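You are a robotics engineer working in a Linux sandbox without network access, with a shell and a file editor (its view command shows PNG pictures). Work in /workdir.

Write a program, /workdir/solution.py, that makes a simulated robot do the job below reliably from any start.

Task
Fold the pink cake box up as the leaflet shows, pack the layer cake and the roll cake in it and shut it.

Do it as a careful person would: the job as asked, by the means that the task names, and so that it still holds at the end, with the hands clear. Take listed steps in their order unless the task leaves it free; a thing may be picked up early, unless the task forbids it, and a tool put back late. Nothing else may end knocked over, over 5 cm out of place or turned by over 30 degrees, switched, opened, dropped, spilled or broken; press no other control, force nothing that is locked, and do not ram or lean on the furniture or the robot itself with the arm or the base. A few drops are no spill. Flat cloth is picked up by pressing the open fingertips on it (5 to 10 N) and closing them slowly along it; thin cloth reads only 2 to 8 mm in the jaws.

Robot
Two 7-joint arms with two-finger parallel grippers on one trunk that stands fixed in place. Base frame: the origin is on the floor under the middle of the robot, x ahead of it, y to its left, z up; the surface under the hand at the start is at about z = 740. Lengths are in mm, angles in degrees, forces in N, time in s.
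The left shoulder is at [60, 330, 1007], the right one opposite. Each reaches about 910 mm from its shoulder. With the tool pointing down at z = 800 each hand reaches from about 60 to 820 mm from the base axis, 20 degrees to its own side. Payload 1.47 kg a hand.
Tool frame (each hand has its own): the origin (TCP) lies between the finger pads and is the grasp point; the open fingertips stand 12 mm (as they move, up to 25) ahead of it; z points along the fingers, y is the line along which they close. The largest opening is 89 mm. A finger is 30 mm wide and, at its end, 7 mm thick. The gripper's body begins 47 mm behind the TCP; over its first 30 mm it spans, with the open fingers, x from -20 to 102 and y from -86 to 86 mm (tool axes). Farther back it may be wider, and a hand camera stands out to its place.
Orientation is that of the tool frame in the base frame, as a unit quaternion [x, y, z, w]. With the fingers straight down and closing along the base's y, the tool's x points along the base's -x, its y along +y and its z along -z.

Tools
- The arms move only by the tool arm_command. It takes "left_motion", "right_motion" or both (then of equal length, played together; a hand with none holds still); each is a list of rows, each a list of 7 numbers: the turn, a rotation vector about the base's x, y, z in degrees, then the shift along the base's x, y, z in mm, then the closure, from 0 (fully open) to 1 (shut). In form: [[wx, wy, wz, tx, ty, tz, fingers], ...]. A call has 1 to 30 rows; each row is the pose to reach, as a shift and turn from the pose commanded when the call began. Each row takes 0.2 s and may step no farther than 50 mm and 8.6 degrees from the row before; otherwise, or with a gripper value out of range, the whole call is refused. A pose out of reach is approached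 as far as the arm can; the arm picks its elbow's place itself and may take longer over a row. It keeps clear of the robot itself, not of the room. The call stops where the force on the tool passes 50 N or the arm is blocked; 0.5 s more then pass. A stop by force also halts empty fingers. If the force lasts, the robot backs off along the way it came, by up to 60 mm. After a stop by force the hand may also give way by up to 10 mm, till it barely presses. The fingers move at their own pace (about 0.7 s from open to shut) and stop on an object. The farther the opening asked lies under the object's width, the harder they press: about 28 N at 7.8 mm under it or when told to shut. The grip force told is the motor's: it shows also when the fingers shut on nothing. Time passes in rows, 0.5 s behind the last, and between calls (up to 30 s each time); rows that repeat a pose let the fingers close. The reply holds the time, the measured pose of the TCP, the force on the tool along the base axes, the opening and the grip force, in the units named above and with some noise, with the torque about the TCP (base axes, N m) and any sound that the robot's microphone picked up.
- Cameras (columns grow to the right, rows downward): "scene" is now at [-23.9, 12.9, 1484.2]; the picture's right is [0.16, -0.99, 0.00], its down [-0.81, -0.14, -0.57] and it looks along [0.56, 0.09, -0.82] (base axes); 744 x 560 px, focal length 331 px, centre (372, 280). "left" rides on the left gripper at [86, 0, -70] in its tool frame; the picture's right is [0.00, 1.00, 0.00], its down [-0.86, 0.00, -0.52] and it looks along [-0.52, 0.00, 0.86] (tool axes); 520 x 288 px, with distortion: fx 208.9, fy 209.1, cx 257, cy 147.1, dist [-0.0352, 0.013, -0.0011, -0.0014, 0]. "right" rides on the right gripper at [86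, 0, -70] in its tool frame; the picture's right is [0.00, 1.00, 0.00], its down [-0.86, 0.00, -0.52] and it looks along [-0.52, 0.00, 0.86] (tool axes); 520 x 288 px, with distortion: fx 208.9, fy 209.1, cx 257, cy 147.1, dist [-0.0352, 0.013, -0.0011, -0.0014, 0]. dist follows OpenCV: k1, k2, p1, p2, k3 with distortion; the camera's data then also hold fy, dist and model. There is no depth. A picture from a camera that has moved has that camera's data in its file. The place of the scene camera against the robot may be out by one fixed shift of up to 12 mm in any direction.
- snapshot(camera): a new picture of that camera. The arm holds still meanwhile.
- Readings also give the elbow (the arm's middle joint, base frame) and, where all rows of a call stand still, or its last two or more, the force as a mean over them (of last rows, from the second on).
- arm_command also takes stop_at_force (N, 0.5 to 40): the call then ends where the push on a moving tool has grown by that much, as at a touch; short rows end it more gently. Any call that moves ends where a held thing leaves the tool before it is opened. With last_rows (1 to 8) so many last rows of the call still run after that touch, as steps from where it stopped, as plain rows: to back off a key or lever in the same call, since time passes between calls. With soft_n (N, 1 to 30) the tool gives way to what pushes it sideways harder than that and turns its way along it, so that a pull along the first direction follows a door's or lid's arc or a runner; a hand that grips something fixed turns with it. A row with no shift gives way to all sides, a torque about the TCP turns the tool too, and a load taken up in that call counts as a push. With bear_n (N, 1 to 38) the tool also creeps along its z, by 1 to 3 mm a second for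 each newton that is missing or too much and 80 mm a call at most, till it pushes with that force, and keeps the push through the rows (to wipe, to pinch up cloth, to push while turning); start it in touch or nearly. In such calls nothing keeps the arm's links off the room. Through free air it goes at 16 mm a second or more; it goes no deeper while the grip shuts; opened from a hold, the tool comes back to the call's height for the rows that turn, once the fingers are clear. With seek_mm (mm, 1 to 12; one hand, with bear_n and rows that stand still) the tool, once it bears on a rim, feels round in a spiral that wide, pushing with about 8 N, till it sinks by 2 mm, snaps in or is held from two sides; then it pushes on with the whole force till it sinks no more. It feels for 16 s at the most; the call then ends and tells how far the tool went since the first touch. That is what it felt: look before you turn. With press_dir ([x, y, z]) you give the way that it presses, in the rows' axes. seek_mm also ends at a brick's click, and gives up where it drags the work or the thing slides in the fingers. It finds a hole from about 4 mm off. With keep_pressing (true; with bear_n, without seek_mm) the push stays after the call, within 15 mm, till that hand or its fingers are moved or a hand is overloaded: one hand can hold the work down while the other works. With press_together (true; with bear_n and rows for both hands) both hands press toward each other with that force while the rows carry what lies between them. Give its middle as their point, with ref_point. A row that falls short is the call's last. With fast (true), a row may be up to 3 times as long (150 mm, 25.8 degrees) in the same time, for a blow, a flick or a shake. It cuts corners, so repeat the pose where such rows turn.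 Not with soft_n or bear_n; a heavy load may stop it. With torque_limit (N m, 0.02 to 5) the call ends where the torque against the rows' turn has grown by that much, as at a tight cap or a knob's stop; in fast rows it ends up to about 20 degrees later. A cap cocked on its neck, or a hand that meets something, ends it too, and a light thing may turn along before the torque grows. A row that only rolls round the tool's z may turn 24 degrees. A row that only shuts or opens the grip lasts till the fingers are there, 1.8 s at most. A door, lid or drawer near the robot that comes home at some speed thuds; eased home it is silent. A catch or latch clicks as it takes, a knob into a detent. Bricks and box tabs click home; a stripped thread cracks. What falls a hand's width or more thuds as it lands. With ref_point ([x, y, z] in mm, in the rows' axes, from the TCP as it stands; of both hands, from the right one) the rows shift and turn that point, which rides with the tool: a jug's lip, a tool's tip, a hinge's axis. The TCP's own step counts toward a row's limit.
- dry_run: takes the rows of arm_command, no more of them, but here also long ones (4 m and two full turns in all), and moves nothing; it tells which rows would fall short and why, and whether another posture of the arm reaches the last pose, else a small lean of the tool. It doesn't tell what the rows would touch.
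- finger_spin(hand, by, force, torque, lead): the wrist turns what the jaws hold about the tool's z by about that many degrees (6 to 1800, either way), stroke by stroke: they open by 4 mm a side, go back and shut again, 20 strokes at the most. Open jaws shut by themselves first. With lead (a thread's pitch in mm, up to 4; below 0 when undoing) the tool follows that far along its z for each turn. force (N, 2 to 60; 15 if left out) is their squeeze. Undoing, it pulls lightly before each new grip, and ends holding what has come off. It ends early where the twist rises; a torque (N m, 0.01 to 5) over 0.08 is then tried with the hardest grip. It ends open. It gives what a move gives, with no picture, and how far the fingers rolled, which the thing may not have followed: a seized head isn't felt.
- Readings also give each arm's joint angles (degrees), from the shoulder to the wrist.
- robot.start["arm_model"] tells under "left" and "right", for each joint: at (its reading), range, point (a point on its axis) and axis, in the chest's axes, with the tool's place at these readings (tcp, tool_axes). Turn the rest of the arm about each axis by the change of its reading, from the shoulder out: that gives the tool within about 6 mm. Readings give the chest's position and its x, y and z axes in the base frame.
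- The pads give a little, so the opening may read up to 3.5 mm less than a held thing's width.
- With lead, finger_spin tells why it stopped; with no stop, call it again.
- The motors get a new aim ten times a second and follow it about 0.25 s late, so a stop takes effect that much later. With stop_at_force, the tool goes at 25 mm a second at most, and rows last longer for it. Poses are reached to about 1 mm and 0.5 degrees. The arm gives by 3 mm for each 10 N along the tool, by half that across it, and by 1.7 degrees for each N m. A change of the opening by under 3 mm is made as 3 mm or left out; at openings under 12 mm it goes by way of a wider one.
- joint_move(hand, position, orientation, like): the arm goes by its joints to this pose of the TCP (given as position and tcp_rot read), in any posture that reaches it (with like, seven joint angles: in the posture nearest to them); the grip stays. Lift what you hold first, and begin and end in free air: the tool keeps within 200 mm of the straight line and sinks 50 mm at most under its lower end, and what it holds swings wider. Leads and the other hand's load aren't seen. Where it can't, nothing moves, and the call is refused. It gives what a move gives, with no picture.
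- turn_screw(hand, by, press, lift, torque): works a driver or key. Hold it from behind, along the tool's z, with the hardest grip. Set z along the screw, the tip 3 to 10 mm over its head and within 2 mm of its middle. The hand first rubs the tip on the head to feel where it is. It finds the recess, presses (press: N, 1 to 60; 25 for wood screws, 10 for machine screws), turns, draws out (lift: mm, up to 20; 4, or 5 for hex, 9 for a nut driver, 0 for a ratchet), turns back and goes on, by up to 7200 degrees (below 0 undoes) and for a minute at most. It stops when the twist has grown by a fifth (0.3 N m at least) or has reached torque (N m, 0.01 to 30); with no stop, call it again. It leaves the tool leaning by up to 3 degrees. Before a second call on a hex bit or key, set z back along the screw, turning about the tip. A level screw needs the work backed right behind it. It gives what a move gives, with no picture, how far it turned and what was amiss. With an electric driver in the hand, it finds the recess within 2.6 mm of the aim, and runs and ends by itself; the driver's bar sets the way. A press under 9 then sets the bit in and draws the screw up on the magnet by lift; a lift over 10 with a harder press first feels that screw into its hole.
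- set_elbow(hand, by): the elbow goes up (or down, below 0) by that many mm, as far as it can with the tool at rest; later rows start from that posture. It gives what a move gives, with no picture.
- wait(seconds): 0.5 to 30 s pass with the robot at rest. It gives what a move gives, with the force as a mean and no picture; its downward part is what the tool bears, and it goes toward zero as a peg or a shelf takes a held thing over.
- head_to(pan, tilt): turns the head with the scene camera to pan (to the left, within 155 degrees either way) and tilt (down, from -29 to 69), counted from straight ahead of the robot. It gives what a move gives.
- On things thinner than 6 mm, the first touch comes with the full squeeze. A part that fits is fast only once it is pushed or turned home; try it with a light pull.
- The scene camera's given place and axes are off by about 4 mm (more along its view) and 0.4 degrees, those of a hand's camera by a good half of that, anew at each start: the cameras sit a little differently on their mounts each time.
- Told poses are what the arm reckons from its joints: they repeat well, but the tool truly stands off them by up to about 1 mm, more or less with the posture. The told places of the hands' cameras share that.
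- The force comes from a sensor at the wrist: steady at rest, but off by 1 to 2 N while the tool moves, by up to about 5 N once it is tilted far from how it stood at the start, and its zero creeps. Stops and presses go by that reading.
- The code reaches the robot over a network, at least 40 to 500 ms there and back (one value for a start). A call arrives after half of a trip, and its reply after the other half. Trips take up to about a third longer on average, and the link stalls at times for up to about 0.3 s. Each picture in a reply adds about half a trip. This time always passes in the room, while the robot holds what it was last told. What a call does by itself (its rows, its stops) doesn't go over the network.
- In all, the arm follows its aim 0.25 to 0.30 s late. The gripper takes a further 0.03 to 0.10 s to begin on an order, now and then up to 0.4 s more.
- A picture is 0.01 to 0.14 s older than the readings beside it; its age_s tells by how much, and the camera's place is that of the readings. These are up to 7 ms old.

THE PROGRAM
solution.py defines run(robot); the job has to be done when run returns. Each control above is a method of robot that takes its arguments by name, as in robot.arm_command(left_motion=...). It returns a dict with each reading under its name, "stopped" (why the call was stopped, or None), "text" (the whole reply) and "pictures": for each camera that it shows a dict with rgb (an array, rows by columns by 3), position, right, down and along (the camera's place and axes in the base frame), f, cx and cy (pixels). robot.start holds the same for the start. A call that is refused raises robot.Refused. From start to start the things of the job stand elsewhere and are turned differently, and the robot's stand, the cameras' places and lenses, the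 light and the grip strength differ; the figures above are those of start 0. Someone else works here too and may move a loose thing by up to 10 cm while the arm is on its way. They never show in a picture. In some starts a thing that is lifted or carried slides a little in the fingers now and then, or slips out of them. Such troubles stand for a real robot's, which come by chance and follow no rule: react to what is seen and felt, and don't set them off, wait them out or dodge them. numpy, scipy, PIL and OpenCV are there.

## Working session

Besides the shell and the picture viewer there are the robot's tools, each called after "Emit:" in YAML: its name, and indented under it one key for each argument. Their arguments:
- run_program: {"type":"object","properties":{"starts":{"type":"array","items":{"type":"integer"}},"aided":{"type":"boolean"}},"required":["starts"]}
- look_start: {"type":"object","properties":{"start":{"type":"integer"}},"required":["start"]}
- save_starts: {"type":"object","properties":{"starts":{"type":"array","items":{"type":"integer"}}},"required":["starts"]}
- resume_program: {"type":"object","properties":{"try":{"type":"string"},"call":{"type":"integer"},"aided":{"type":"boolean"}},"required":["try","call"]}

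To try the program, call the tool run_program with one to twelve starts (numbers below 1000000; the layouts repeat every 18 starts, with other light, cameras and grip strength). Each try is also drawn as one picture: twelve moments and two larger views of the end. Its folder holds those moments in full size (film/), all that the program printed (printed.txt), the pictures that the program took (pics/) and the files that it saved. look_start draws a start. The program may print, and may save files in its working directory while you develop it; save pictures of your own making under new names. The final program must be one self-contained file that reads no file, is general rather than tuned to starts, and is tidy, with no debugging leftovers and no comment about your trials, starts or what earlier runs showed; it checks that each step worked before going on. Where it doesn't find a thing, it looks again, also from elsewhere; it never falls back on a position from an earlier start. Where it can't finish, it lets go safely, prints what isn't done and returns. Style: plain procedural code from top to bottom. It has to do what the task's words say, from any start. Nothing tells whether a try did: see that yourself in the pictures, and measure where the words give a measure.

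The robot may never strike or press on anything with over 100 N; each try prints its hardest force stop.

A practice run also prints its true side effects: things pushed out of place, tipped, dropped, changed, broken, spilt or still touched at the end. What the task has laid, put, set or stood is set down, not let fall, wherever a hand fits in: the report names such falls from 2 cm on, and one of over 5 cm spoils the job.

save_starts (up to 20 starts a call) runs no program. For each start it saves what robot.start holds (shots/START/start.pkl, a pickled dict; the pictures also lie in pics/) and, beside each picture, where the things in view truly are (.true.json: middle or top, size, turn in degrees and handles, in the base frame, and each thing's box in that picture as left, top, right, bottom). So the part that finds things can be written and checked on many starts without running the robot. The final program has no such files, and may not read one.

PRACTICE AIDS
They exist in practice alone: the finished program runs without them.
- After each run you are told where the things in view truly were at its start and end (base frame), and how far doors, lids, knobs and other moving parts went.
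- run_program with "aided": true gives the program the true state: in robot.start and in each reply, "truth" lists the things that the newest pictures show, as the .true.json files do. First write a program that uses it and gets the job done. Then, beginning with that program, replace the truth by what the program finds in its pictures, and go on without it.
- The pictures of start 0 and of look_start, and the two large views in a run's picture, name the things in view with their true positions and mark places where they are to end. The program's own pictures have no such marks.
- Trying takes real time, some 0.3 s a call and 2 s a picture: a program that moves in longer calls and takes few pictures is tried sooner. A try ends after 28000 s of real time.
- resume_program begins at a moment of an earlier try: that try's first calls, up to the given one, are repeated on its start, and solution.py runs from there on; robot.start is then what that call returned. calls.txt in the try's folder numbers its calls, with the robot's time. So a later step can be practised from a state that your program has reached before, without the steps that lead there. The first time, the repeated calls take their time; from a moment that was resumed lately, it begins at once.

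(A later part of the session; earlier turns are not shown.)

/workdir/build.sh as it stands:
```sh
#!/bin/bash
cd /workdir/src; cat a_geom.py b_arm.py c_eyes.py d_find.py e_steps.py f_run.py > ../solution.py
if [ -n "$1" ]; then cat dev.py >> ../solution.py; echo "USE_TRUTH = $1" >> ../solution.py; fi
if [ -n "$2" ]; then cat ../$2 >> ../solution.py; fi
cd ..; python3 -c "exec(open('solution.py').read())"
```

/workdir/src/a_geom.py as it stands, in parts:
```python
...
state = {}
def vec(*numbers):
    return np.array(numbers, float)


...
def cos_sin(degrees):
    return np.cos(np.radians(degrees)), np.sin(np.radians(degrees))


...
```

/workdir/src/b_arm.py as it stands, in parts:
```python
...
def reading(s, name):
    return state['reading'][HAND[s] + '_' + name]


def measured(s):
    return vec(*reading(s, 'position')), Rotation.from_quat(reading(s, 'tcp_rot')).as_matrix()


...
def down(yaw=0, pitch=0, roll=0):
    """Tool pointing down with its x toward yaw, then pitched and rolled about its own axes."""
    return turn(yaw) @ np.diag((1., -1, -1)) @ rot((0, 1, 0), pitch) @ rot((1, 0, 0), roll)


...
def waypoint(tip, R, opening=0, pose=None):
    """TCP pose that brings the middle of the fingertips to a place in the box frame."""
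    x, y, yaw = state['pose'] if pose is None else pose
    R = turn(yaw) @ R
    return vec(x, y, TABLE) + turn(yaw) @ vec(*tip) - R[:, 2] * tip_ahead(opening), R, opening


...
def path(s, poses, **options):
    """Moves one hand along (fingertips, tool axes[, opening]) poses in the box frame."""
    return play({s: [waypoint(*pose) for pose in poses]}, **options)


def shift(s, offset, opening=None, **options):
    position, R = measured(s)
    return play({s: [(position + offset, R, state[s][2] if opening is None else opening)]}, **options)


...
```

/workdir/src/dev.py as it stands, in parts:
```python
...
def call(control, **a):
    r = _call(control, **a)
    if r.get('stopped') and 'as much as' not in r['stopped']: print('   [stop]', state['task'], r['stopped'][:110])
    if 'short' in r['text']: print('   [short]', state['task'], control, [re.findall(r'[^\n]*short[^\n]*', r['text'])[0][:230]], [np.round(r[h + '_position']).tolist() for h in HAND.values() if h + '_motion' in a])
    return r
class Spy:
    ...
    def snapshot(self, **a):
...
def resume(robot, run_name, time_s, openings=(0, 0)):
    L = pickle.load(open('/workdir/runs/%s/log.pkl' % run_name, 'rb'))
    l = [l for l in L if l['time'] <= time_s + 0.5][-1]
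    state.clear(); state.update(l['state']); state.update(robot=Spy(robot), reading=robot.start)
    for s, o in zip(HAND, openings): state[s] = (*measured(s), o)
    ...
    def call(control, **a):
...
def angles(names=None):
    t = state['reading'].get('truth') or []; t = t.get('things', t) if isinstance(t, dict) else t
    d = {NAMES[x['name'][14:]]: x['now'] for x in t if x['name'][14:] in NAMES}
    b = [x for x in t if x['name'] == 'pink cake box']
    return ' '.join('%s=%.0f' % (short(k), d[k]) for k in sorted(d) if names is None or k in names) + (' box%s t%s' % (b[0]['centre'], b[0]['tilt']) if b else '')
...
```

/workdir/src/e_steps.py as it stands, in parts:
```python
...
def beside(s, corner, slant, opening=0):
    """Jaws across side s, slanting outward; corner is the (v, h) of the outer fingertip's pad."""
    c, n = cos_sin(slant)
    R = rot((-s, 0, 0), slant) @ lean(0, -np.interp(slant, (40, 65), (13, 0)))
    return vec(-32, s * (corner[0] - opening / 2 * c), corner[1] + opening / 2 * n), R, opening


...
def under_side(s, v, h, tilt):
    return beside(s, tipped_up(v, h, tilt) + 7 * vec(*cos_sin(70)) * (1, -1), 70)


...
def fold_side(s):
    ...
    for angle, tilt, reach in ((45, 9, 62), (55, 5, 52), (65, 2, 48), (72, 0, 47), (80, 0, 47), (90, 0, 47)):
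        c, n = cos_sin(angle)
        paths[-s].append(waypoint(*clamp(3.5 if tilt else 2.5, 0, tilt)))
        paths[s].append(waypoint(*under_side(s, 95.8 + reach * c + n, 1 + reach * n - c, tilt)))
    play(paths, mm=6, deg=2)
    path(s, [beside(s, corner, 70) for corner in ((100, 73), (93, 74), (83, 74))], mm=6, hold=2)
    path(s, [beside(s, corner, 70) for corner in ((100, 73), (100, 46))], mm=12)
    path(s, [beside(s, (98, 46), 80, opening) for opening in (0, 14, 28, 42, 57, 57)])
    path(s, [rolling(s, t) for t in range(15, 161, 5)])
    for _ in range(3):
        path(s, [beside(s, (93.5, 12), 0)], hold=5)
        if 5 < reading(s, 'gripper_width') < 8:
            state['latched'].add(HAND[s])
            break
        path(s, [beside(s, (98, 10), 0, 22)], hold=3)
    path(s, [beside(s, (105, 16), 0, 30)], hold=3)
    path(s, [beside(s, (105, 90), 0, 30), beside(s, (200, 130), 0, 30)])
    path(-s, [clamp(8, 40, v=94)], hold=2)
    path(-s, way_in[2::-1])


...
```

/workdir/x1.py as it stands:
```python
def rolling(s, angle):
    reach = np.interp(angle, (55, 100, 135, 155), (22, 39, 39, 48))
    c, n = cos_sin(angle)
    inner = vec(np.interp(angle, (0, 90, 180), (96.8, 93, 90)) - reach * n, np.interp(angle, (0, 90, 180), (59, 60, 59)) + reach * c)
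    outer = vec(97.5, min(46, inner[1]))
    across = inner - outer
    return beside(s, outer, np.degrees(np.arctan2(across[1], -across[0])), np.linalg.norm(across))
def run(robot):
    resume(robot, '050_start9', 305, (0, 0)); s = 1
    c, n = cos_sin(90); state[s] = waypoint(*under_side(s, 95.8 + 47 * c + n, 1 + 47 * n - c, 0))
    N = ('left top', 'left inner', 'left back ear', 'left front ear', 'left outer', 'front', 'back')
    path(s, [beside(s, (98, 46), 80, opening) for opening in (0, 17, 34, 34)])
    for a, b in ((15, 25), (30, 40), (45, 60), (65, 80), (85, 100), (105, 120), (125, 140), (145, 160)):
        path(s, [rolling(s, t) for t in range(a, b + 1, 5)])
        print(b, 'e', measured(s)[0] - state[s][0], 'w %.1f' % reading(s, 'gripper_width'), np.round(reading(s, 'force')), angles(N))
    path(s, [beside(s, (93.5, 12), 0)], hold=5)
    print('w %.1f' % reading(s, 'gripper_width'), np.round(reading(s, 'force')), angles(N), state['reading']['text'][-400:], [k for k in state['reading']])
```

```bash
cd /workdir && grep -il "click" runs/*/printed.txt runs/*/calls.txt | head; grep -ih "click\|sound" runs/*/printed.txt | cut -c1-200 | sort | uniq -c | sort -rn | head; cat runs/049_start4/printed.txt | cut -c1-200 | tail -15; cat runs/033*/printed.txt | cut -c1-220 | tail -30
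```

```text
 669 pack the layer cak [486.   0.  -1.] err [-0.3 -0.4 -0.6] 
      scene layer [ 671.  388.  752. -150.] err None
      scene layer [ 671.  388.  752. -150.] err [ 1.5 -4.2  0.  -1.7]
      left layer [ 671.  388.  752. -150.] err [-1.2  0.9 -2.5  0.5]
      left layer [ 671.  388.  752. -150.] err None
Trouble while trying to pack the layer cake: the hand camera does not show the layer cake
 690 pack the layer cak [486.   0.  -1.] err [-0.3 -0.4 -0.6] 
      scene layer [ 671.  388.  752. -150.] err None
      scene layer [ 671.  388.  752. -150.] err [ 1.5 -4.2  0.  -1.7]
      left layer [ 671.  388.  752. -150.] err [-1.5  0.9 -3.4  0.4]
      left layer [ 671.  388.  752. -150.] err None
Trouble while trying to pack the layer cake: the hand camera does not show the layer cake
 710 pack the layer cak [486.   0.  -1.] err [-0.3 -0.4 -0.6] 
      scene layer [ 671.  388.  752. -150.] err None
Not done: could not pack the layer cake (it did not work in 5 tries); the steps after it are left undone.
   ears [471.0, 0.0, 741.0] -90.0 0 F_wall=74 LB_ear=97 LF_ear=97 RB_ear=-1 RF_ear=0
wing left [  0.3 188.5   5.1] F [-3.1  0.8 10. ] w 89.3
ear right [ 53.1 -56.1  30.6] F [0.2 1.  0.7] w 0.0
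   ear [471.0, -1.0, 741.0] -90.0 0 B_wall=64 LB_ear=97 LF_ear=97 RB_ear=165 RF_ear=0
ear right [-48.2 -56.6  30.3] F [ 0.7 -0.1  0.6] w 0.0
   ear [473.0, -1.0, 741.0] -90.0 0 B_wall=64 F_wall=73 LB_ear=97 LF_ear=97 RB_ear=98 RF_ear=167
   ears [473.0, -1.0, 741.0] -90.0 0 LB_ear=97 LF_ear=97 RB_ear=98 RF_ear=99
pinch right [-62.8 -34.8  31.2] F [0.3 0.  0.2] w 1.9
carried right [-62.8 -34.7  32. ] F [ 0.2 -0.2  0.2] w 1.9
astride right [  5.  -93.4   4.2] F [-0.4 -1.   3.8] w 36.0
   upright [472.0, 0.0, 741.0] -90.0 0 B_wall=92 F_wall=87 LB_ear=97 LF_ear=97
clamp right [  4.6 -93.8   5. ] F [0.1 0.  0.1] w 1.9
   held [471.0, -1.0, 741.0] -90.0 0 B_wall=92 F_wall=87 LB_ear=97 LF_ear=97 LI_wall=0
   tipped [472.0, -3.0, 761.0] -90.0 12 B_wall=92 F_wall=87 LF_ear=97 LI_wall=0 LO_wall=0 LW_top=0
   flap [471.0, -4.0, 762.0] -89.0 12 B_wall=92 F_wall=87 LB_ear=97 LF_ear=97 LI_wall=4 LO_wall=38 LW_top=5
   under [472.0, -9.0, 757.0] -90.0 10 B_wall=92 F_wall=87 LB_ear=97 LF_ear=97 LI_wall=17 LO_wall=5 LW_top=17
raised left [-31.   98.9  41.1] F [0.2 1.5 0.5] w 0.0
   raised [470.0, -2.0, 741.0] -89.0 0 B_wall=92 F_wall=87 LB_ear=97 LF_ear=97 LI_wall=4 LO_wall=85 LW_top=3
opened left [-31.2  91.5  63.1] F [0.1 1.7 0.1] w 36.5
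   opened [470.0, -2.0, 742.0] -89.0 0 B_wall=92 LB_ear=97 LF_ear=97 LI_wall=9 LO_wall=91 LW_top=10
over left [-31.3  78.6  49.4] F [ 0.  -0.1  3.4] w 36.5
   over [469.0, -2.0, 741.0] -89.0 0 B_wall=91 F_wall=86 LF_ear=96 LI_wall=23 LO_wall=91 LW_top=92
down left [-31.3  78.9  24.1] F [ 0.3 -0.7  1.8] w 36.5
   down [470.0, -1.0, 741.0] -89.0 0 B_wall=91 F_wall=87 LF_ear=92 LI_wall=40 LO_wall=90 LW_top=103
near left [-30.9  89.7  22. ] F [ 2.2 -2.2  0.6] w 17.3
   near [470.0, 2.0, 741.0] -90.0 0 B_wall=91 F_wall=86 LF_ear=90 LI_wall=69 LO_wall=89 LW_top=96
shut left [-30.8  93.1  23. ] F [ 2.3 -1.7  2.5] w 6.7
   shut [471.0, 0.0, 741.0] -89.0 0 B_wall=91 F_wall=87 LF_ear=90 LI_wall=107 LO_wall=90 LW_top=74
   open [472.0, 0.0, 741.0] -90.0 0 B_wall=91 F_wall=87 LF_ear=90 LI_wall=99 LO_wall=90 LW_top=80
   end [472.0, 0.0, 741.0] -90.0 0 F_wall=87 LI_wall=98 LO_wall=90 LW_top=81
```

```bash
cd /workdir && python3 - <<'EOF'
import re
s=open('x1.py').read()
i=s.index('    for a, b in')
s=s[:i]+'''    path(s, [rolling(s, t) for t in range(15, 161, 5)])
    def say(w): print(w, 'w %.1f' % reading(s, 'gripper_width'), np.round(reading(s, 'force')), angles(N), [l for l in state['reading']['text'].split('\\n') if not re.match('left|right|chest|head|time', l)][:3], [k for k in state['reading'] if not re.match('left|right|chest|head|time', k)])
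    say('rolled')
    path(s, [beside(s, (93.5, 14), 0)], hold=5); say('shut')
    path(s, [beside(s, (105, 16), 0, 30)], hold=3); say('open')
    robot.snapshot(camera='left'); robot.snapshot(camera='scene')
'''
open('x1.py','w').write(s)
EOF
./build.sh False x1.py
```

```text
(no output)
```

Emit:
resume_program:
  try: "050_start9"
  call: 116
  aided: true

```text
start 9: the program ran to its end; ended at 348 s after 6 calls; force stops 0; side effects: cake box right front ear is still touched; cake box right back ear is still touched; cake box left inner is still touched; picture: runs/055_start9/film.png
truly, at the start (base frame, mm): pink cake box middle [377.0, 116.0, 741.0], turned -81.0 degrees; layer cake middle [523.0, 374.0, 769.0], turned 102.0 degrees; pink cake box inside top [381.0, 117.0, 742.0], turned -81.0 degrees; roll cake middle [607.0, -270.0, 769.0], turned 150.0 degrees; pink cake box left back ear middle [448.0, 250.0, 741.0], turned to 0.0 degrees (shut 90.0, open 0.0); pink cake box left lid wing middle [544.0, 253.0, 741.0], turned to 0.0 degrees (shut 90.0, open 0.0); pink cake box left wall top middle [353.0, 270.0, 741.0], turned to 0.0 degrees (shut 90.0, open 0.0); black work board middle [523.0, 374.0, 746.0], turned 102.0 degrees; pink cake box left outer wall middle [358.0, 239.0, 741.0], turned to 0.0 degrees (shut 90.0, open 0.0); pink cake box left inner wall middle [348.0, 301.0, 741.0], turned to 0.0 degrees (shut 90.0, open 0.0); pink cake box back wall middle [469.0, 130.0, 741.0], turned to -0.0 degrees (shut 90.0, open 0.0); pink cake box lid middle [559.0, 145.0, 741.0], turned to 0.0 degrees (shut 90.0, open 0.0); pink cake box left front ear middle [268.0, 222.0, 741.0], turned to -0.0 degrees (shut 90.0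, open 0.0); pink cake box tuck flap middle [646.0, 159.0, 741.0], turned to -0.0 degrees (shut 90.0, open 0.0); pink cake box right inner wall middle [407.0, -69.0, 741.0], turned to 0.0 degrees (shut 90.0, open 0.0); pink cake box right wall top middle [402.0, -38.0, 741.0], turned to 0.0 degrees (shut 90.0, open 0.0)
truly, at the end (base frame, mm): pink cake box middle [369.0, 0.0, 741.0], turned -90.0 degrees; pink cake box inside top [373.0, 0.0, 742.0], turned -90.0 degrees; roll cake middle [607.0, -270.0, 769.0], turned 150.0 degrees; pink cake box right back ear middle [404.0, -93.0, 768.0], turned to 90.4 degrees (shut 90.0, open 0.0); pink cake box right front ear middle [332.0, -93.0, 771.0], turned to 90.5 degrees (shut 90.0, open 0.0); pink cake box left inner wall middle [368.0, 83.0, 774.0], turned to 92.2 degrees (shut 90.0, open 0.0); pink cake box left outer wall middle [368.0, 97.0, 770.0], turned to 88.7 degrees (shut 90.0, open 0.0); pink cake box left wall top middle [368.0, 95.0, 800.0], turned to 68.4 degrees (shut 90.0, open 0.0); pink cake box right outer wall middle [369.0, -125.0, 741.0], turned to 0.7 degrees (shut 90.0, open 0.0); pink cake box right wall top middle [369.0, -156.0, 742.0], turned to 0.5 degrees (shut 90.0, open 0.0); pink cake box front wall middle [303.0, 0.0, 770.0], turned to 85.3 degrees (shut 90.0, open 0.0); pink cake box right inner wall middle [370.0, -187.0, 743.0], turned to 0.3 degrees (shut 90.0, open 0.0); pink cake box back wall middle [431.0, 1.0, 770.0], turned to 91.4 degrees (shut 90.0, open 0.0); pink cake box left lid wing middle [430.0, 110.0, 864.0], turned to -1.3 degrees (shut 90.0, open 0.0); pink cake box lid middle [431.0, 1.0, 861.0], turned to -1.3 degrees (shut 90.0, open 0.0); pink cake box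 tuck flap middle [430.0, 1.0, 950.0], turned to 1.2 degrees (shut 90.0, open 0.0)
truly, parts that move: pink cake box left back ear turns from 90 (shut) to 0 (open) degrees: 0 at the start, 0 to 96.6 on the way, 89.6 at the end; pink cake box left lid wing turns from 90 (shut) to 0 (open) degrees: 0 at the start, -3.7 to 0 on the way, -1.3 at the end; pink cake box left wall top turns from 90 (shut) to 0 (open) degrees: 0 at the start, -16.4 to 82.3 on the way, 68.4 at the end; pink cake box left outer wall turns from 90 (shut) to 0 (open) degrees: 0 at the start, 0 to 90.5 on the way, 88.7 at the end; pink cake box left inner wall turns from 90 (shut) to 0 (open) degrees: 0 at the start, -12.7 to 107.7 on the way, 92.2 at the end; pink cake box back wall turns from 90 (shut) to 0 (open) degrees: -0 at the start, -0 to 91.7 on the way, 91.4 at the end; pink cake box lid turns from 90 (shut) to 0 (open) degrees: 0 at the start, -1.3 to 0 on the way, -1.3 at the end; pink cake box left front ear turns from 90 (shut) to 0 (open) degrees: -0 at the start, -0 to 98.1 on the way, 89.6 at the end
rolled w 23.5 [-0. -1.  2.] back=91 front=85 LBE=92 LFE=90 LI=78 LO=89 LT=82 box[368.0, 0.0, 741.0] t0 [] ['stopped', 'text', 'truth', 'pictures']
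shut w 6.3 [1. 1. 1.] back=91 front=85 LBE=90 LFE=90 LI=108 LO=90 LT=72 box[368.0, 0.0, 741.0] t0 [] ['stopped', 'text', 'truth', 'pictures']
open w 29.6 [ 0. -1.  1.] back=91 front=85 LBE=90 LFE=90 LI=92 LO=89 LT=68 box[369.0, 0.0, 741.0] t0 [] ['stopped', 'text', 'truth', 'pictures']
```

```bash
cd /workdir && grep -n "wall" runs/049_start4/printed.txt | cut -c1-200; awk '$2>300 && $2<400' runs/049_start4/calls.txt | tr '\n' ';'; python3 mos.py 055_start9 -2 -1 2>&1 | tail -1; ls runs/055_start9/pics; cat mos.py
```

```text
17: 440 fold the left wall [474.   0.   0.] err [ 0.4 -0.3  0.2] LO=90/88 LT=81/85 LI=98/95 LFE=90/90 LBE=90/90 back=nan/90
95 301.2 s arm_command;96 304.7 s arm_command;97 305.0 s snapshot;98 306.5 s snapshot;99 310.7 s arm_command;100 312.0 s arm_command;101 313.6 s arm_command;102 314.7 s arm_command;103 321.6 s arm_command;104 332.5 s wait;105 333.9 s arm_command;106 340.9 s arm_command;107 342.1 s arm_command;108 353.0 s wait;109 354.6 s arm_command;110 356.5 s arm_command;111 358.0 s arm_command;112 361.3 s arm_command;113 361.6 s snapshot;114 363.1 s snapshot;115 367.4 s arm_command;116 369.4 s arm_command;117 370.6 s arm_command;118 372.3 s arm_command;119 373.8 s arm_command;120 377.1 s arm_command;121 377.4 s snapshot;122 384.8 s arm_command;123 386.2 s arm_command;124 392.3 s arm_command;125 394.8 s arm_command;126 398.7 s arm_command;152_left.json
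152_left.png
153_scene.json
153_scene.png
import sys,cv2,numpy as np,glob
# mos.py run idx...   (idx = number in the order of pictures taken by the program)
run=sys.argv[1]; ims=[]
files=[f for f in sorted(glob.glob(f'runs/{run}/pics/*.png')) if '/000_' not in f]
for k in sys.argv[2:]:
    f=files[int(k)]; im=cv2.imread(f)
    if 'scene' in f: im=cv2.resize(im[130:400,192:552],(520,390),interpolation=cv2.INTER_CUBIC)
    else: im=np.vstack([im,np.zeros((102,520,3),np.uint8)])
    cv2.putText(im,k+' '+f[-14:-4],(5,18),0,0.5,(0,255,255),1); ims.append(im)
n=3 if len(ims)>4 else 2
while len(ims)%n: ims.append(np.zeros_like(ims[0]))
cv2.imwrite('tmp/m.png',np.vstack([np.hstack(ims[i:i+n]) for i in range(0,len(ims),n)]))
```

```bash
cd /workdir && awk '$2>398 && $2<445' runs/049_start4/calls.txt | tr '\n' ';'; python3 -c "
import cv2
a=cv2.imread('runs/055_start9/pics/152_left.png'); cv2.imwrite('tmp/m.png', cv2.resize(a,None,fx=2.2,fy=2.2,interpolation=cv2.INTER_CUBIC))"
```

```text
126 398.7 s arm_command;127 401.8 s arm_command;128 403.6 s arm_command;129 406.5 s arm_command;130 410.8 s arm_command;131 414.1 s arm_command;132 416.0 s arm_command;133 418.3 s arm_command;134 425.2 s arm_command;135 427.4 s arm_command;136 429.1 s arm_command;137 430.9 s arm_command;138 432.4 s arm_command;139 436.5 s arm_command;140 440.0 s arm_command;141 440.4 s snapshot;
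```

View /workdir/tmp/m.png

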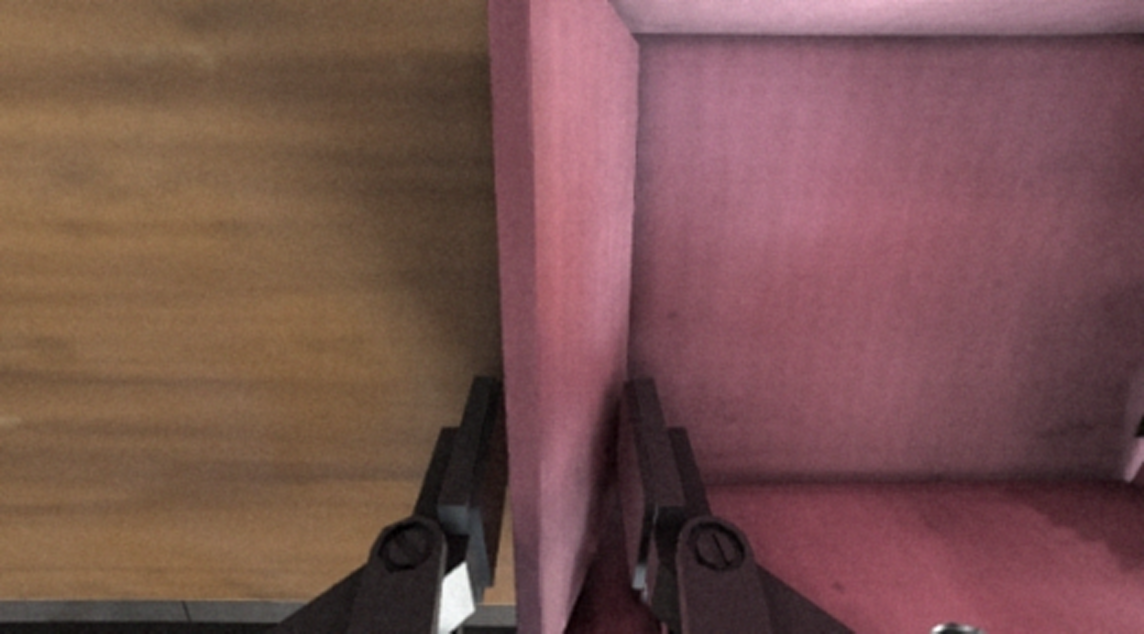

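```bash
cd /workdir && cat > x1.py <<'EOF'
def run(robot):
    resume(robot, '049_start4', 378, (23, 0)); s = 1
    N = ('left top', 'left inner', 'left back ear', 'left front ear', 'left outer', 'front', 'back')
    def say(w): print(w, 'w %.1f' % reading(s, 'gripper_width'), np.round(reading(s, 'force')), angles(N), [l for l in state['reading']['text'].split('\n') if not re.match('left_|right_|chest|head|time', l)][:3], [k for k in state['reading'] if not re.match('left|right|chest|head|time', k)])
    say('rolled')
    path(s, [beside(s, (93.5, 12), 0)], hold=5); say('shut')
    path(s, [beside(s, (105, 16), 0, 30)], hold=3); say('open')
    robot.snapshot(camera='left')
EOF
./build.sh False x1.py
```

```text
(no output)
```

Emit:
resume_program:
  try: "049_start4"
  call: 134
  aided: true

```text
start 4: the program ran to its end; ended at 430 s after 3 calls; force stops 0; side effects: cake box right front ear is still touched; cake box right back ear is still touched; picture: runs/056_start4/film.png
truly, at the start (base frame, mm): pink cake box middle [562.0, -28.0, 741.0], turned -108.0 degrees; layer cake middle [671.0, 388.0, 769.0], turned -150.0 degrees; pink cake box inside top [566.0, -29.0, 742.0], turned -108.0 degrees; roll cake middle [711.0, -298.0, 769.0], turned -155.0 degrees; pink cake box left front ear middle [513.0, 116.0, 741.0], turned to -0.0 degrees (shut 90.0, open 0.0); pink cake box front wall middle [474.0, 1.0, 741.0], turned to 0.0 degrees (shut 90.0, open 0.0); pink cake box left outer wall middle [601.0, 91.0, 741.0], turned to 0.0 degrees (shut 90.0, open 0.0); pink cake box left wall top middle [610.0, 121.0, 741.0], turned to 0.0 degrees (shut 90.0, open 0.0); pink cake box left inner wall middle [620.0, 150.0, 741.0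], turned to 0.0 degrees (shut 90.0, open 0.0); pink cake box right front ear middle [438.0, -115.0, 741.0], turned to -0.0 degrees (shut 90.0, open 0.0); pink cake box left back ear middle [686.0, 60.0, 741.0], turned to 0.0 degrees (shut 90.0, open 0.0); pink cake box back wall middle [650.0, -57.0, 741.0], turned to -0.0 degrees (shut 90.0, open 0.0); pink cake box right outer wall middle [523.0, -147.0, 741.0], turned to 0.0 degrees (shut 90.0, open 0.0); pink cake box right wall top middle [513.0, -176.0, 741.0], turned to 0.0 degrees (shut 90.0, open 0.0); black work board middle [671.0, 388.0, 746.0], turned -150.0 degrees
truly, at the end (base frame, mm): pink cake box middle [474.0, 0.0, 741.0], turned -90.0 degrees; pink cake box inside top [478.0, 0.0, 742.0], turned -90.0 degrees; roll cake middle [711.0, -298.0, 769.0], turned -155.0 degrees; pink cake box right back ear middle [509.0, -93.0, 768.0], turned to 90.2 degrees (shut 90.0, open 0.0); pink cake box right front ear middle [437.0, -93.0, 770.0], turned to 90.3 degrees (shut 90.0, open 0.0); pink cake box left inner wall middle [474.0, 91.0, 771.0], turned to 98.7 degrees (shut 90.0, open 0.0); pink cake box left outer wall middle [474.0, 96.0, 770.0], turned to 89.6 degrees (shut 90.0, open 0.0); pink cake box left wall top middle [474.0, 94.0, 799.0], turned to 80.5 degrees (shut 90.0, open 0.0); pink cake box right outer wall middle [474.0, -125.0, 741.0], turned to 0.7 degrees (shut 90.0, open 0.0); pink cake box right wall top middle [474.0, -156.0, 742.0], turned to 0.8 degrees (shut 90.0, open 0.0); pink cake box left back ear middle [509.0, 94.0, 768.0], turned to 89.6 degrees (shut 90.0, open 0.0); pink cake box front wall middle [409.0, 0.0, 770.0], turned to 86.7 degrees (shut 90.0, open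 0.0); pink cake box right inner wall middle [474.0, -187.0, 743.0], turned to 0.5 degrees (shut 90.0, open 0.0); pink cake box back wall middle [537.0, 0.0, 770.0], turned to 91.1 degrees (shut 90.0, open 0.0); pink cake box lid middle [535.0, 0.0, 861.0], turned to 0.8 degrees (shut 90.0, open 0.0); pink cake box tuck flap middle [531.0, 0.0, 950.0], turned to 1.2 degrees (shut 90.0, open 0.0)
truly, parts that move: pink cake box left front ear turns from 90 (shut) to 0 (open) degrees: -0 at the start, -16.7 to 163.9 on the way, 89.6 at the end; pink cake box front wall turns from 90 (shut) to 0 (open) degrees: 0 at the start, 0 to 145.1 on the way, 86.7 at the end; pink cake box left outer wall turns from 90 (shut) to 0 (open) degrees: 0 at the start, -0.8 to 90.8 on the way, 89.6 at the end; pink cake box left wall top turns from 90 (shut) to 0 (open) degrees: 0 at the start, -0.1 to 102.6 on the way, 80.5 at the end; pink cake box left inner wall turns from 90 (shut) to 0 (open) degrees: 0 at the start, 0 to 107.3 on the way, 98.7 at the end; pink cake box right front ear turns from 90 (shut) to 0 (open) degrees: -0 at the start, -16.7 to 166.6 on the way, 90.3 at the end; pink cake box left back ear turns from 90 (shut) to 0 (open) degrees: 0 at the start, -1.1 to 163.9 on the way, 89.6 at the end; pink cake box back wall turns from 90 (shut) to 0 (open) degrees: -0 at the start, -1.7 to 91.4 on the way, 91.1 at the end
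rolled w 21.1 [ 0. -0.  2.] back=91 front=87 LBE=93 LFE=92 LI=59 LO=90 LT=103 box[474.0, 0.0, 741.0] t0 ["left joints allow a turn about the tool's z of: [260.0, -180.0]"] ['stopped', 'text', 'truth', 'pictures', 'arm_model']
shut w 6.5 [0. 1. 7.] back=91 front=87 LBE=90 LFE=90 LI=107 LO=90 LT=73 box[475.0, -1.0, 741.0] t0 ["left joints allow a turn about the tool's z of: [260.0, -190.0]"] ['stopped', 'text', 'truth', 'pictures']
open w 30.3 [1. 0. 1.] back=91 front=87 LBE=90 LFE=90 LI=99 LO=90 LT=80 box[474.0, 0.0, 741.0] t0 ["left joints allow a turn about the tool's z of: [260.0, -180.0]"] ['stopped', 'text', 'truth', 'pictures']
```

```bash
cd /workdir && ls runs/049_start4/pics | head -12; ls tmp/*.png | head -50; python3 -c "
import cv2,glob,numpy as np
f=sorted(glob.glob('runs/049_start4/pics/*_right.png'))[1:3]; print(f)
cv2.imwrite('tmp/m.png', np.vstack([cv2.resize(cv2.imread(x),None,fx=2.4,fy=2.4,interpolation=cv2.INTER_CUBIC) for x in f]))"
```

```text
000_left.json
000_left.png
000_right.json
000_right.png
000_scene.json
000_scene.png
005_scene.json
005_scene.png
008_right.json
008_right.png
011_right.json
011_right.png
tmp/a.png
tmp/all.png
tmp/m.png
tmp/m0.png
tmp/m1.png
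tmp/m2.png
['runs/049_start4/pics/008_right.png', 'runs/049_start4/pics/011_right.png']
```

View /workdir/tmp/m.png

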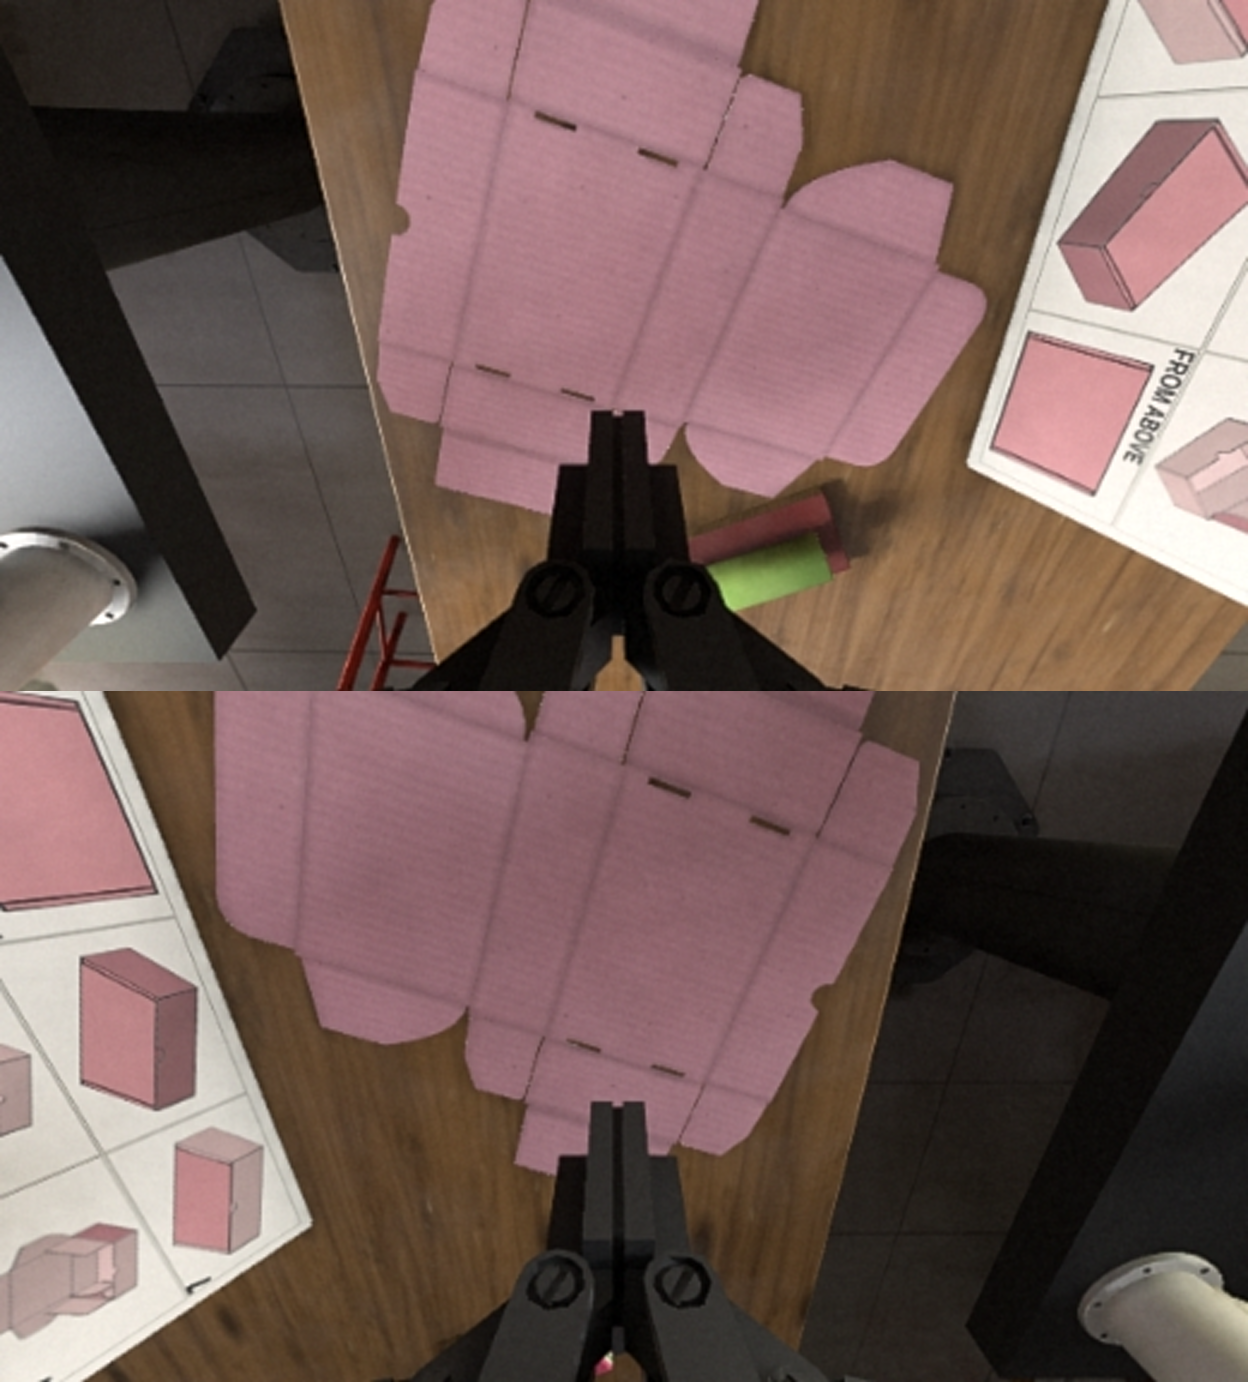

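```bash
cd /workdir && cat > x1.py <<'EOF'
def rolling(s, angle):
    reach = np.interp(angle, (50, 90, 120, 140, 155), (22, 14, 14, 36, 48))
    c, n = cos_sin(angle)
    inner = vec(np.interp(angle, (0, 90, 180), (96.8, 93, 90)) - reach * n, np.interp(angle, (0, 90, 180), (59, 60, 59)) + reach * c)
    outer = vec(97.5, min(46, inner[1]))
    across = inner - outer
    return beside(s, outer, np.degrees(np.arctan2(across[1], -across[0])), np.linalg.norm(across))
def run(robot):
    resume(robot, '050_start9', 305, (0, 0)); s = 1
    c, n = cos_sin(90); state[s] = waypoint(*under_side(s, 95.8 + 47 * c + n, 1 + 47 * n - c, 0))
    N = ('left top', 'left inner', 'left back ear', 'left front ear', 'left outer', 'front')
    def say(w): print(w, 'e', measured(s)[0] - state[s][0], 'w %.1f' % reading(s, 'gripper_width'), np.round(reading(s, 'force')), angles(N), [l for l in state['reading']['text'].split('\n') if not re.match('left|right|chest|head|time', l)][:3])
    path(s, [beside(s, (98, 46), 80, opening) for opening in (0, 17, 34, 34)])
    for a, b in ((15, 80), (85, 95), (100, 105), (110, 120), (125, 130), (135, 140), (145, 160)):
        path(s, [rolling(s, t) for t in range(a, b + 1, 5)]); say(b)
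    for o in (15, 11.5, 8):
        path(s, [beside(s, (97, 14), 0, o)], hold=5); say(o)
    path(s, [beside(s, (105, 16), 0, 30)], hold=3); say('open')
    path(s, [beside(s, (105, 80), 0, 30), beside(s, (92, 80), 0, 0), beside(s, (92, 66), 0, 0)], hold=2); say('above')
    for h in (62, 60, 58, 56, 66):
        path(s, [beside(s, (92, h), 0, 0)], hold=2); say(h)
EOF
./build.sh False x1.py
```

```text
(no output)
```

Emit:
resume_program:
  try: "050_start9"
  call: 116
  aided: true

```text
start 9: the program ran to its end; ended at 367 s after 20 calls; force stops 0; side effects: cake box right front ear is still touched; cake box right back ear is still touched; picture: runs/057_start9/film.png
truly, at the start (base frame, mm): pink cake box middle [377.0, 116.0, 741.0], turned -81.0 degrees; layer cake middle [523.0, 374.0, 769.0], turned 102.0 degrees; pink cake box inside top [381.0, 117.0, 742.0], turned -81.0 degrees; roll cake middle [607.0, -270.0, 769.0], turned 150.0 degrees; pink cake box left back ear middle [448.0, 250.0, 741.0], turned to 0.0 degrees (shut 90.0, open 0.0); pink cake box left lid wing middle [544.0, 253.0, 741.0], turned to 0.0 degrees (shut 90.0, open 0.0); pink cake box left wall top middle [353.0, 270.0, 741.0], turned to 0.0 degrees (shut 90.0, open 0.0); black work board middle [523.0, 374.0, 746.0], turned 102.0 degrees; pink cake box left outer wall middle [358.0, 239.0, 741.0], turned to 0.0 degrees (shut 90.0, open 0.0); pink cake box left inner wall middle [348.0, 301.0, 741.0], turned to 0.0 degrees (shut 90.0, open 0.0); pink cake box back wall middle [469.0, 130.0, 741.0], turned to -0.0 degrees (shut 90.0, open 0.0); pink cake box lid middle [559.0, 145.0, 741.0], turned to 0.0 degrees (shut 90.0, open 0.0); pink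 cake box left front ear middle [268.0, 222.0, 741.0], turned to -0.0 degrees (shut 90.0, open 0.0); pink cake box tuck flap middle [646.0, 159.0, 741.0], turned to -0.0 degrees (shut 90.0, open 0.0); pink cake box right inner wall middle [407.0, -69.0, 741.0], turned to 0.0 degrees (shut 90.0, open 0.0); pink cake box right wall top middle [402.0, -38.0, 741.0], turned to 0.0 degrees (shut 90.0, open 0.0)
truly, at the end (base frame, mm): pink cake box middle [369.0, 1.0, 741.0], turned -90.0 degrees; layer cake middle [523.0, 374.0, 769.0], turned 102.0 degrees; pink cake box inside top [373.0, 1.0, 742.0], turned -90.0 degrees; roll cake middle [607.0, -270.0, 769.0], turned 150.0 degrees; pink cake box right back ear middle [404.0, -93.0, 768.0], turned to 90.2 degrees (shut 90.0, open 0.0); pink cake box right front ear middle [331.0, -93.0, 771.0], turned to 90.2 degrees (shut 90.0, open 0.0); pink cake box right outer wall middle [369.0, -124.0, 741.0], turned to 0.7 degrees (shut 90.0, open 0.0); pink cake box left wall top middle [369.0, 94.0, 800.0], turned to 73.2 degrees (shut 90.0, open 0.0); pink cake box left inner wall middle [369.0, 91.0, 772.0], turned to 105.2 degrees (shut 90.0, open 0.0); pink cake box right wall top middle [369.0, -156.0, 742.0], turned to 0.5 degrees (shut 90.0, open 0.0); pink cake box left outer wall middle [369.0, 97.0, 770.0], turned to 89.7 degrees (shut 90.0, open 0.0); pink cake box right inner wall middle [369.0, -187.0, 743.0], turned to 0.3 degrees (shut 90.0, open 0.0); pink cake box left lid wing middle [431.0, 110.0, 864.0], turned to -1.3 degrees (shut 90.0, open 0.0); pink cake box back wall middle [432.0, 1.0, 770.0], turned to 91.3 degrees (shut 90.0, open 0.0); pink cake box front wall middle [303.0, 1.0, 770.0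], turned to 85.2 degrees (shut 90.0, open 0.0); pink cake box lid middle [431.0, 1.0, 861.0], turned to -1.2 degrees (shut 90.0, open 0.0)
truly, parts that move: pink cake box left back ear turns from 90 (shut) to 0 (open) degrees: 0 at the start, 0 to 97.9 on the way, 90 at the end; pink cake box left lid wing turns from 90 (shut) to 0 (open) degrees: 0 at the start, -3.7 to 0 on the way, -1.3 at the end; pink cake box left wall top turns from 90 (shut) to 0 (open) degrees: 0 at the start, -16.4 to 96.4 on the way, 73.2 at the end; pink cake box left outer wall turns from 90 (shut) to 0 (open) degrees: 0 at the start, 0 to 90.6 on the way, 89.7 at the end; pink cake box left inner wall turns from 90 (shut) to 0 (open) degrees: 0 at the start, -12.7 to 105.9 on the way, 105.2 at the end; pink cake box back wall turns from 90 (shut) to 0 (open) degrees: -0 at the start, -0 to 91.7 on the way, 91.3 at the end; pink cake box lid turns from 90 (shut) to 0 (open) degrees: 0 at the start, -1.2 to 0 on the way, -1.2 at the end; pink cake box left front ear turns from 90 (shut) to 0 (open) degrees: -0 at the start, -0 to 98.2 on the way, 89.8 at the end
80 e [-1.2  0.5  1.1] w 26.5 [-0.  3.  5.] LBE=98 LFE=98 LI=14 LO=91 LT=69 box[368.0, -2.0, 741.0] t0 []
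95 e [-1.1 -0.7  1.9] w 23.5 [-0.  2.  6.] LBE=97 LFE=98 LI=24 LO=90 LT=72 box[368.0, -2.0, 741.0] t0 []
105 e [-0.6 -1.8  1.5] w 21.2 [-0.  0.  5.] LBE=97 LFE=98 LI=33 LO=90 LT=78 box[368.0, -2.0, 741.0] t0 []
120 e [-0.5 -2.8  3.5] w 18.9 [-0. -1.  8.] LBE=97 LFE=97 LI=39 LO=90 LT=77 box[368.0, -2.0, 741.0] t0 []
130 e [-1.8 -0.3 -0.1] w 25.6 [ 0. -0.  1.] front=85 LBE=94 LFE=89 LI=47 LO=89 LT=88 box[368.0, 0.0, 741.0] t0 []
140 e [-1.3 -0.7 -0.3] w 28.8 [-0.  1.  3.] front=85 LBE=94 LFE=90 LI=48 LO=89 LT=96 box[368.0, 0.0, 741.0] t0 []
160 e [-1.9 -0.5 -0.1] w 21.6 [1. 0. 1.] front=85 LBE=92 LFE=90 LI=66 LO=90 LT=96 box[368.0, 0.0, 741.0] t0 []
   [stop] straighten the front wall stopped in row 6 (left hand): the held thing left the tool; the commanded pose is now the measured one
15 e [-0.4 -0.1 -0.5] w 16.0 [ 0. -0.  1.] front=85 LBE=90 LFE=90 LI=93 LO=89 LT=76 box[369.0, 0.0, 741.0] t0 []
   [stop] straighten the front wall stopped in row 5 (left hand): the held thing left the tool; the commanded pose is now the measured one
11.5 e [ 0.3  0.  -0. ] w 11.5 [-0.  0.  1.] front=85 LBE=90 LFE=90 LI=106 LO=90 LT=73 box[369.0, 0.0, 741.0] t0 []
8 e [-0.5  0.2 -0.1] w 8.0 [ 0. -0.  1.] front=85 LBE=90 LFE=90 LI=104 LO=90 LT=74 box[369.0, 0.0, 741.0] t0 []
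open e [-0.1  0.  -0.1] w 29.6 [ 0. -0.  1.] front=85 LBE=90 LFE=90 LI=105 LO=90 LT=73 box[369.0, 1.0, 741.0] t0 []
above e [-0.3 -0.7  0.1] w 0.0 [-0.  0.  1.] front=85 LBE=90 LFE=90 LI=105 LO=90 LT=73 box[369.0, 1.0, 741.0] t0 []
62 e [ 0.2 -0.3  1.7] w 0.0 [-1.  1.  6.] front=85 LBE=90 LFE=90 LI=105 LO=90 LT=73 box[369.0, 1.0, 741.0] t0 []
60 e [ 0.2 -1.   3.5] w 0.0 [-4.  3. 12.] front=85 LBE=90 LFE=90 LI=106 LO=90 LT=73 box[369.0, 1.0, 741.0] t0 []
58 e [ 0.4 -1.1  5.5] w 0.0 [-5.  3. 15.] front=85 LBE=91 LFE=91 LI=106 LO=90 LT=73 box[369.0, 0.0, 741.0] t0 []
56 e [ 0.5 -1.3  7.4] w 0.0 [-4.  5. 20.] front=85 LBE=91 LFE=91 LI=106 LO=90 LT=73 box[369.0, 0.0, 741.0] t0 []
66 e [-0.6 -0.2 -0.4] w 0.0 [-0.  0.  1.] LBE=90 LFE=90 LI=105 LO=90 LT=73 box[369.0, 1.0, 741.0] t0 []
```

```bash
cd /workdir && tail -8 runs/057_start9/calls.txt; cat > x1.py <<'EOF'
def run(robot):
    resume(robot, '050_start9', 305, (0, 0)); s = 1
    N = ('left top', 'left inner', 'left back ear', 'left front ear', 'left outer', 'front')
    def say(w): print(w, np.round(reading(1, 'force')), np.round(reading(-1, 'force')), angles(N))
    shift(1, vec(0, 0, 40))
    shift(-1, vec(0, 0, 15), mm=10, hold=3); say('lifted')
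    call('wait', seconds=5); say('waited')
    shift(-1, vec(0, 0, -14), mm=10, hold=3); say('down')
    shift(-1, vec(0, 0, 3), 36, hold=4); say('released')
    shift(-1, vec(0, 0, 100), 36, hold=4); say('released')
    path(1, [((-20, 92, 75), down())]); 
    for h in (62, 60, 58, 56, 66):
        path(s, [((-20, 92, h), down())], hold=2); say(h)
    path(1, [((-60, 0, 120), down(90)), ((-25, 20, 35), down(90, -25))]); robot.snapshot(camera='left')
    print([x for x in state['reading']['truth'] if 'inner' in x['name'] or 'top' in x['name']])
EOF
./build.sh False x1.py
```

```text
129 357.4 s arm_command
130 358.9 s arm_command
131 360.9 s arm_command
132 362.2 s arm_command
133 363.4 s arm_command
134 364.7 s arm_command
135 365.9 s arm_command
136 367.2 s arm_command
```

Emit:
resume_program:
  try: "057_start9"
  call: 136
  aided: true

```text
start 9: the program ran to its end; ended at 392 s after 14 calls; force stops 0; side effects: none; picture: runs/058_start9/film.png
truly, at the start (base frame, mm): pink cake box middle [377.0, 116.0, 741.0], turned -81.0 degrees; layer cake middle [523.0, 374.0, 769.0], turned 102.0 degrees; pink cake box inside top [381.0, 117.0, 742.0], turned -81.0 degrees; roll cake middle [607.0, -270.0, 769.0], turned 150.0 degrees; pink cake box left back ear middle [448.0, 250.0, 741.0], turned to 0.0 degrees (shut 90.0, open 0.0); pink cake box left lid wing middle [544.0, 253.0, 741.0], turned to 0.0 degrees (shut 90.0, open 0.0); pink cake box left wall top middle [353.0, 270.0, 741.0], turned to 0.0 degrees (shut 90.0, open 0.0); black work board middle [523.0, 374.0, 746.0], turned 102.0 degrees; pink cake box left outer wall middle [358.0, 239.0, 741.0], turned to 0.0 degrees (shut 90.0, open 0.0); pink cake box left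 inner wall middle [348.0, 301.0, 741.0], turned to 0.0 degrees (shut 90.0, open 0.0); pink cake box back wall middle [469.0, 130.0, 741.0], turned to -0.0 degrees (shut 90.0, open 0.0); pink cake box lid middle [559.0, 145.0, 741.0], turned to 0.0 degrees (shut 90.0, open 0.0); pink cake box left front ear middle [268.0, 222.0, 741.0], turned to -0.0 degrees (shut 90.0, open 0.0); pink cake box tuck flap middle [646.0, 159.0, 741.0], turned to -0.0 degrees (shut 90.0, open 0.0); pink cake box right inner wall middle [407.0, -69.0, 741.0], turned to 0.0 degrees (shut 90.0, open 0.0); pink cake box right wall top middle [402.0, -38.0, 741.0], turned to 0.0 degrees (shut 90.0, open 0.0)
truly, at the end (base frame, mm): pink cake box middle [373.0, 2.0, 741.0], turned -92.0 degrees; pink cake box inside top [377.0, 2.0, 742.0], turned -92.0 degrees; roll cake middle [607.0, -270.0, 769.0], turned 150.0 degrees; pink cake box front wall middle [307.0, 4.0, 770.0], turned to 85.2 degrees (shut 90.0, open 0.0); pink cake box left front ear middle [339.0, 97.0, 771.0], turned to 89.5 degrees (shut 90.0, open 0.0); pink cake box left wall top middle [376.0, 96.0, 800.0], turned to 73.3 degrees (shut 90.0, open 0.0); pink cake box left inner wall middle [376.0, 92.0, 772.0], turned to 104.4 degrees (shut 90.0, open 0.0); pink cake box left outer wall middle [376.0, 98.0, 770.0], turned to 89.6 degrees (shut 90.0, open 0.0); pink cake box right lid wing middle [448.0, -110.0, 863.0], turned to 0.2 degrees (shut 90.0, open 0.0); pink cake box left back ear middle [415.0, 94.0, 771.0], turned to 89.8 degrees (shut 90.0, open 0.0); pink cake box back wall middle [440.0, 0.0, 770.0], turned to 83.8 degrees (shut 90.0, open 0.0); pink cake box right front ear middle [333.0, -90.0, 771.0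], turned to 90.1 degrees (shut 90.0, open 0.0); pink cake box right back ear middle [408.0, -92.0, 771.0], turned to 90.0 degrees (shut 90.0, open 0.0); pink cake box lid middle [451.0, 0.0, 861.0], turned to -1.1 degrees (shut 90.0, open 0.0); pink cake box right outer wall middle [369.0, -123.0, 741.0], turned to 0.4 degrees (shut 90.0, open 0.0); pink cake box right wall top middle [368.0, -154.0, 741.0], turned to 0.4 degrees (shut 90.0, open 0.0)
truly, parts that move: pink cake box left back ear turns from 90 (shut) to 0 (open) degrees: 0 at the start, 0 to 97.9 on the way, 89.8 at the end; pink cake box left lid wing turns from 90 (shut) to 0 (open) degrees: 0 at the start, -3.7 to 0 on the way, -1.3 at the end; pink cake box left wall top turns from 90 (shut) to 0 (open) degrees: 0 at the start, -16.4 to 96.4 on the way, 73.3 at the end; pink cake box left outer wall turns from 90 (shut) to 0 (open) degrees: 0 at the start, 0 to 90.6 on the way, 89.6 at the end; pink cake box left inner wall turns from 90 (shut) to 0 (open) degrees: 0 at the start, -12.7 to 105.9 on the way, 104.4 at the end; pink cake box back wall turns from 90 (shut) to 0 (open) degrees: -0 at the start, -0 to 91.7 on the way, 83.8 at the end; pink cake box lid turns from 90 (shut) to 0 (open) degrees: 0 at the start, -1.2 to 0 on the way, -1.1 at the end; pink cake box left front ear turns from 90 (shut) to 0 (open) degrees: -0 at the start, -0 to 98.2 on the way, 89.5 at the end
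lifted [ 0. -0.  1.] [-0. -0. -0.] LBE=90 LFE=90 LI=105 LO=90 LT=73 box[369.0, 1.0, 756.0] t0
waited [ 0. -0.  1.] [-0. -1. -0.] LBE=90 LFE=90 LI=105 LO=90 LT=73 box[369.0, 1.0, 756.0] t0
down [-0. -0.  1.] [ 0. -1.  0.] front=85 LFE=90 LI=105 LO=90 LT=73 box[369.0, 1.0, 742.0] t0
released [-0. -0.  1.] [-0. -1.  0.] LFE=90 LI=105 LO=90 LT=73 box[369.0, 1.0, 741.0] t0
released [ 0. -0.  1.] [ 0. -0.  0.] LBE=90 LFE=90 LI=105 LO=90 LT=73 box[369.0, 1.0, 741.0] t0
62 [0. 0. 1.] [-0. -0.  0.] front=85 LBE=90 LFE=90 LI=105 LO=90 LT=73 box[373.0, 2.0, 741.0] t0
60 [ 0. -0.  2.] [-0. -0.  0.] front=85 LBE=90 LFE=90 LI=105 LO=90 LT=73 box[373.0, 2.0, 741.0] t0
58 [-1.  1.  5.] [-0. -0.  0.] front=85 LBE=90 LFE=90 LI=104 LO=90 LT=74 box[373.0, 2.0, 741.0] t0
56 [-3.  2. 11.] [-0. -1.  0.] front=85 LBE=90 LFE=90 LI=104 LO=90 LT=73 box[373.0, 2.0, 741.0] t0
66 [-0. -0.  1.] [-0. -0.  1.] front=85 LBE=90 LFE=90 LI=104 LO=90 LT=73 box[373.0, 2.0, 741.0] t0
[{'name': 'pink cake box left wall top', 'centre': [376.0, 96.0, 800.0], 'moves': 'turns', 'axis': [1.0, -0.03, 0.0], 'pivot': [377.0, 98.0, 799.0], 'now': 73.3, 'shut_open': [90.0, 0.0]}, {'name': 'pink cake box left inner wall', 'centre': [376.0, 92.0, 772.0], 'handles': [[376.0, 91.0, 751.0]], 'moves': 'turns', 'axis': [1.0, -0.03, 0.0], 'pivot': [376.0, 94.0, 800.0], 'now': 104.4, 'shut_open': [90.0, 0.0]}]
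```

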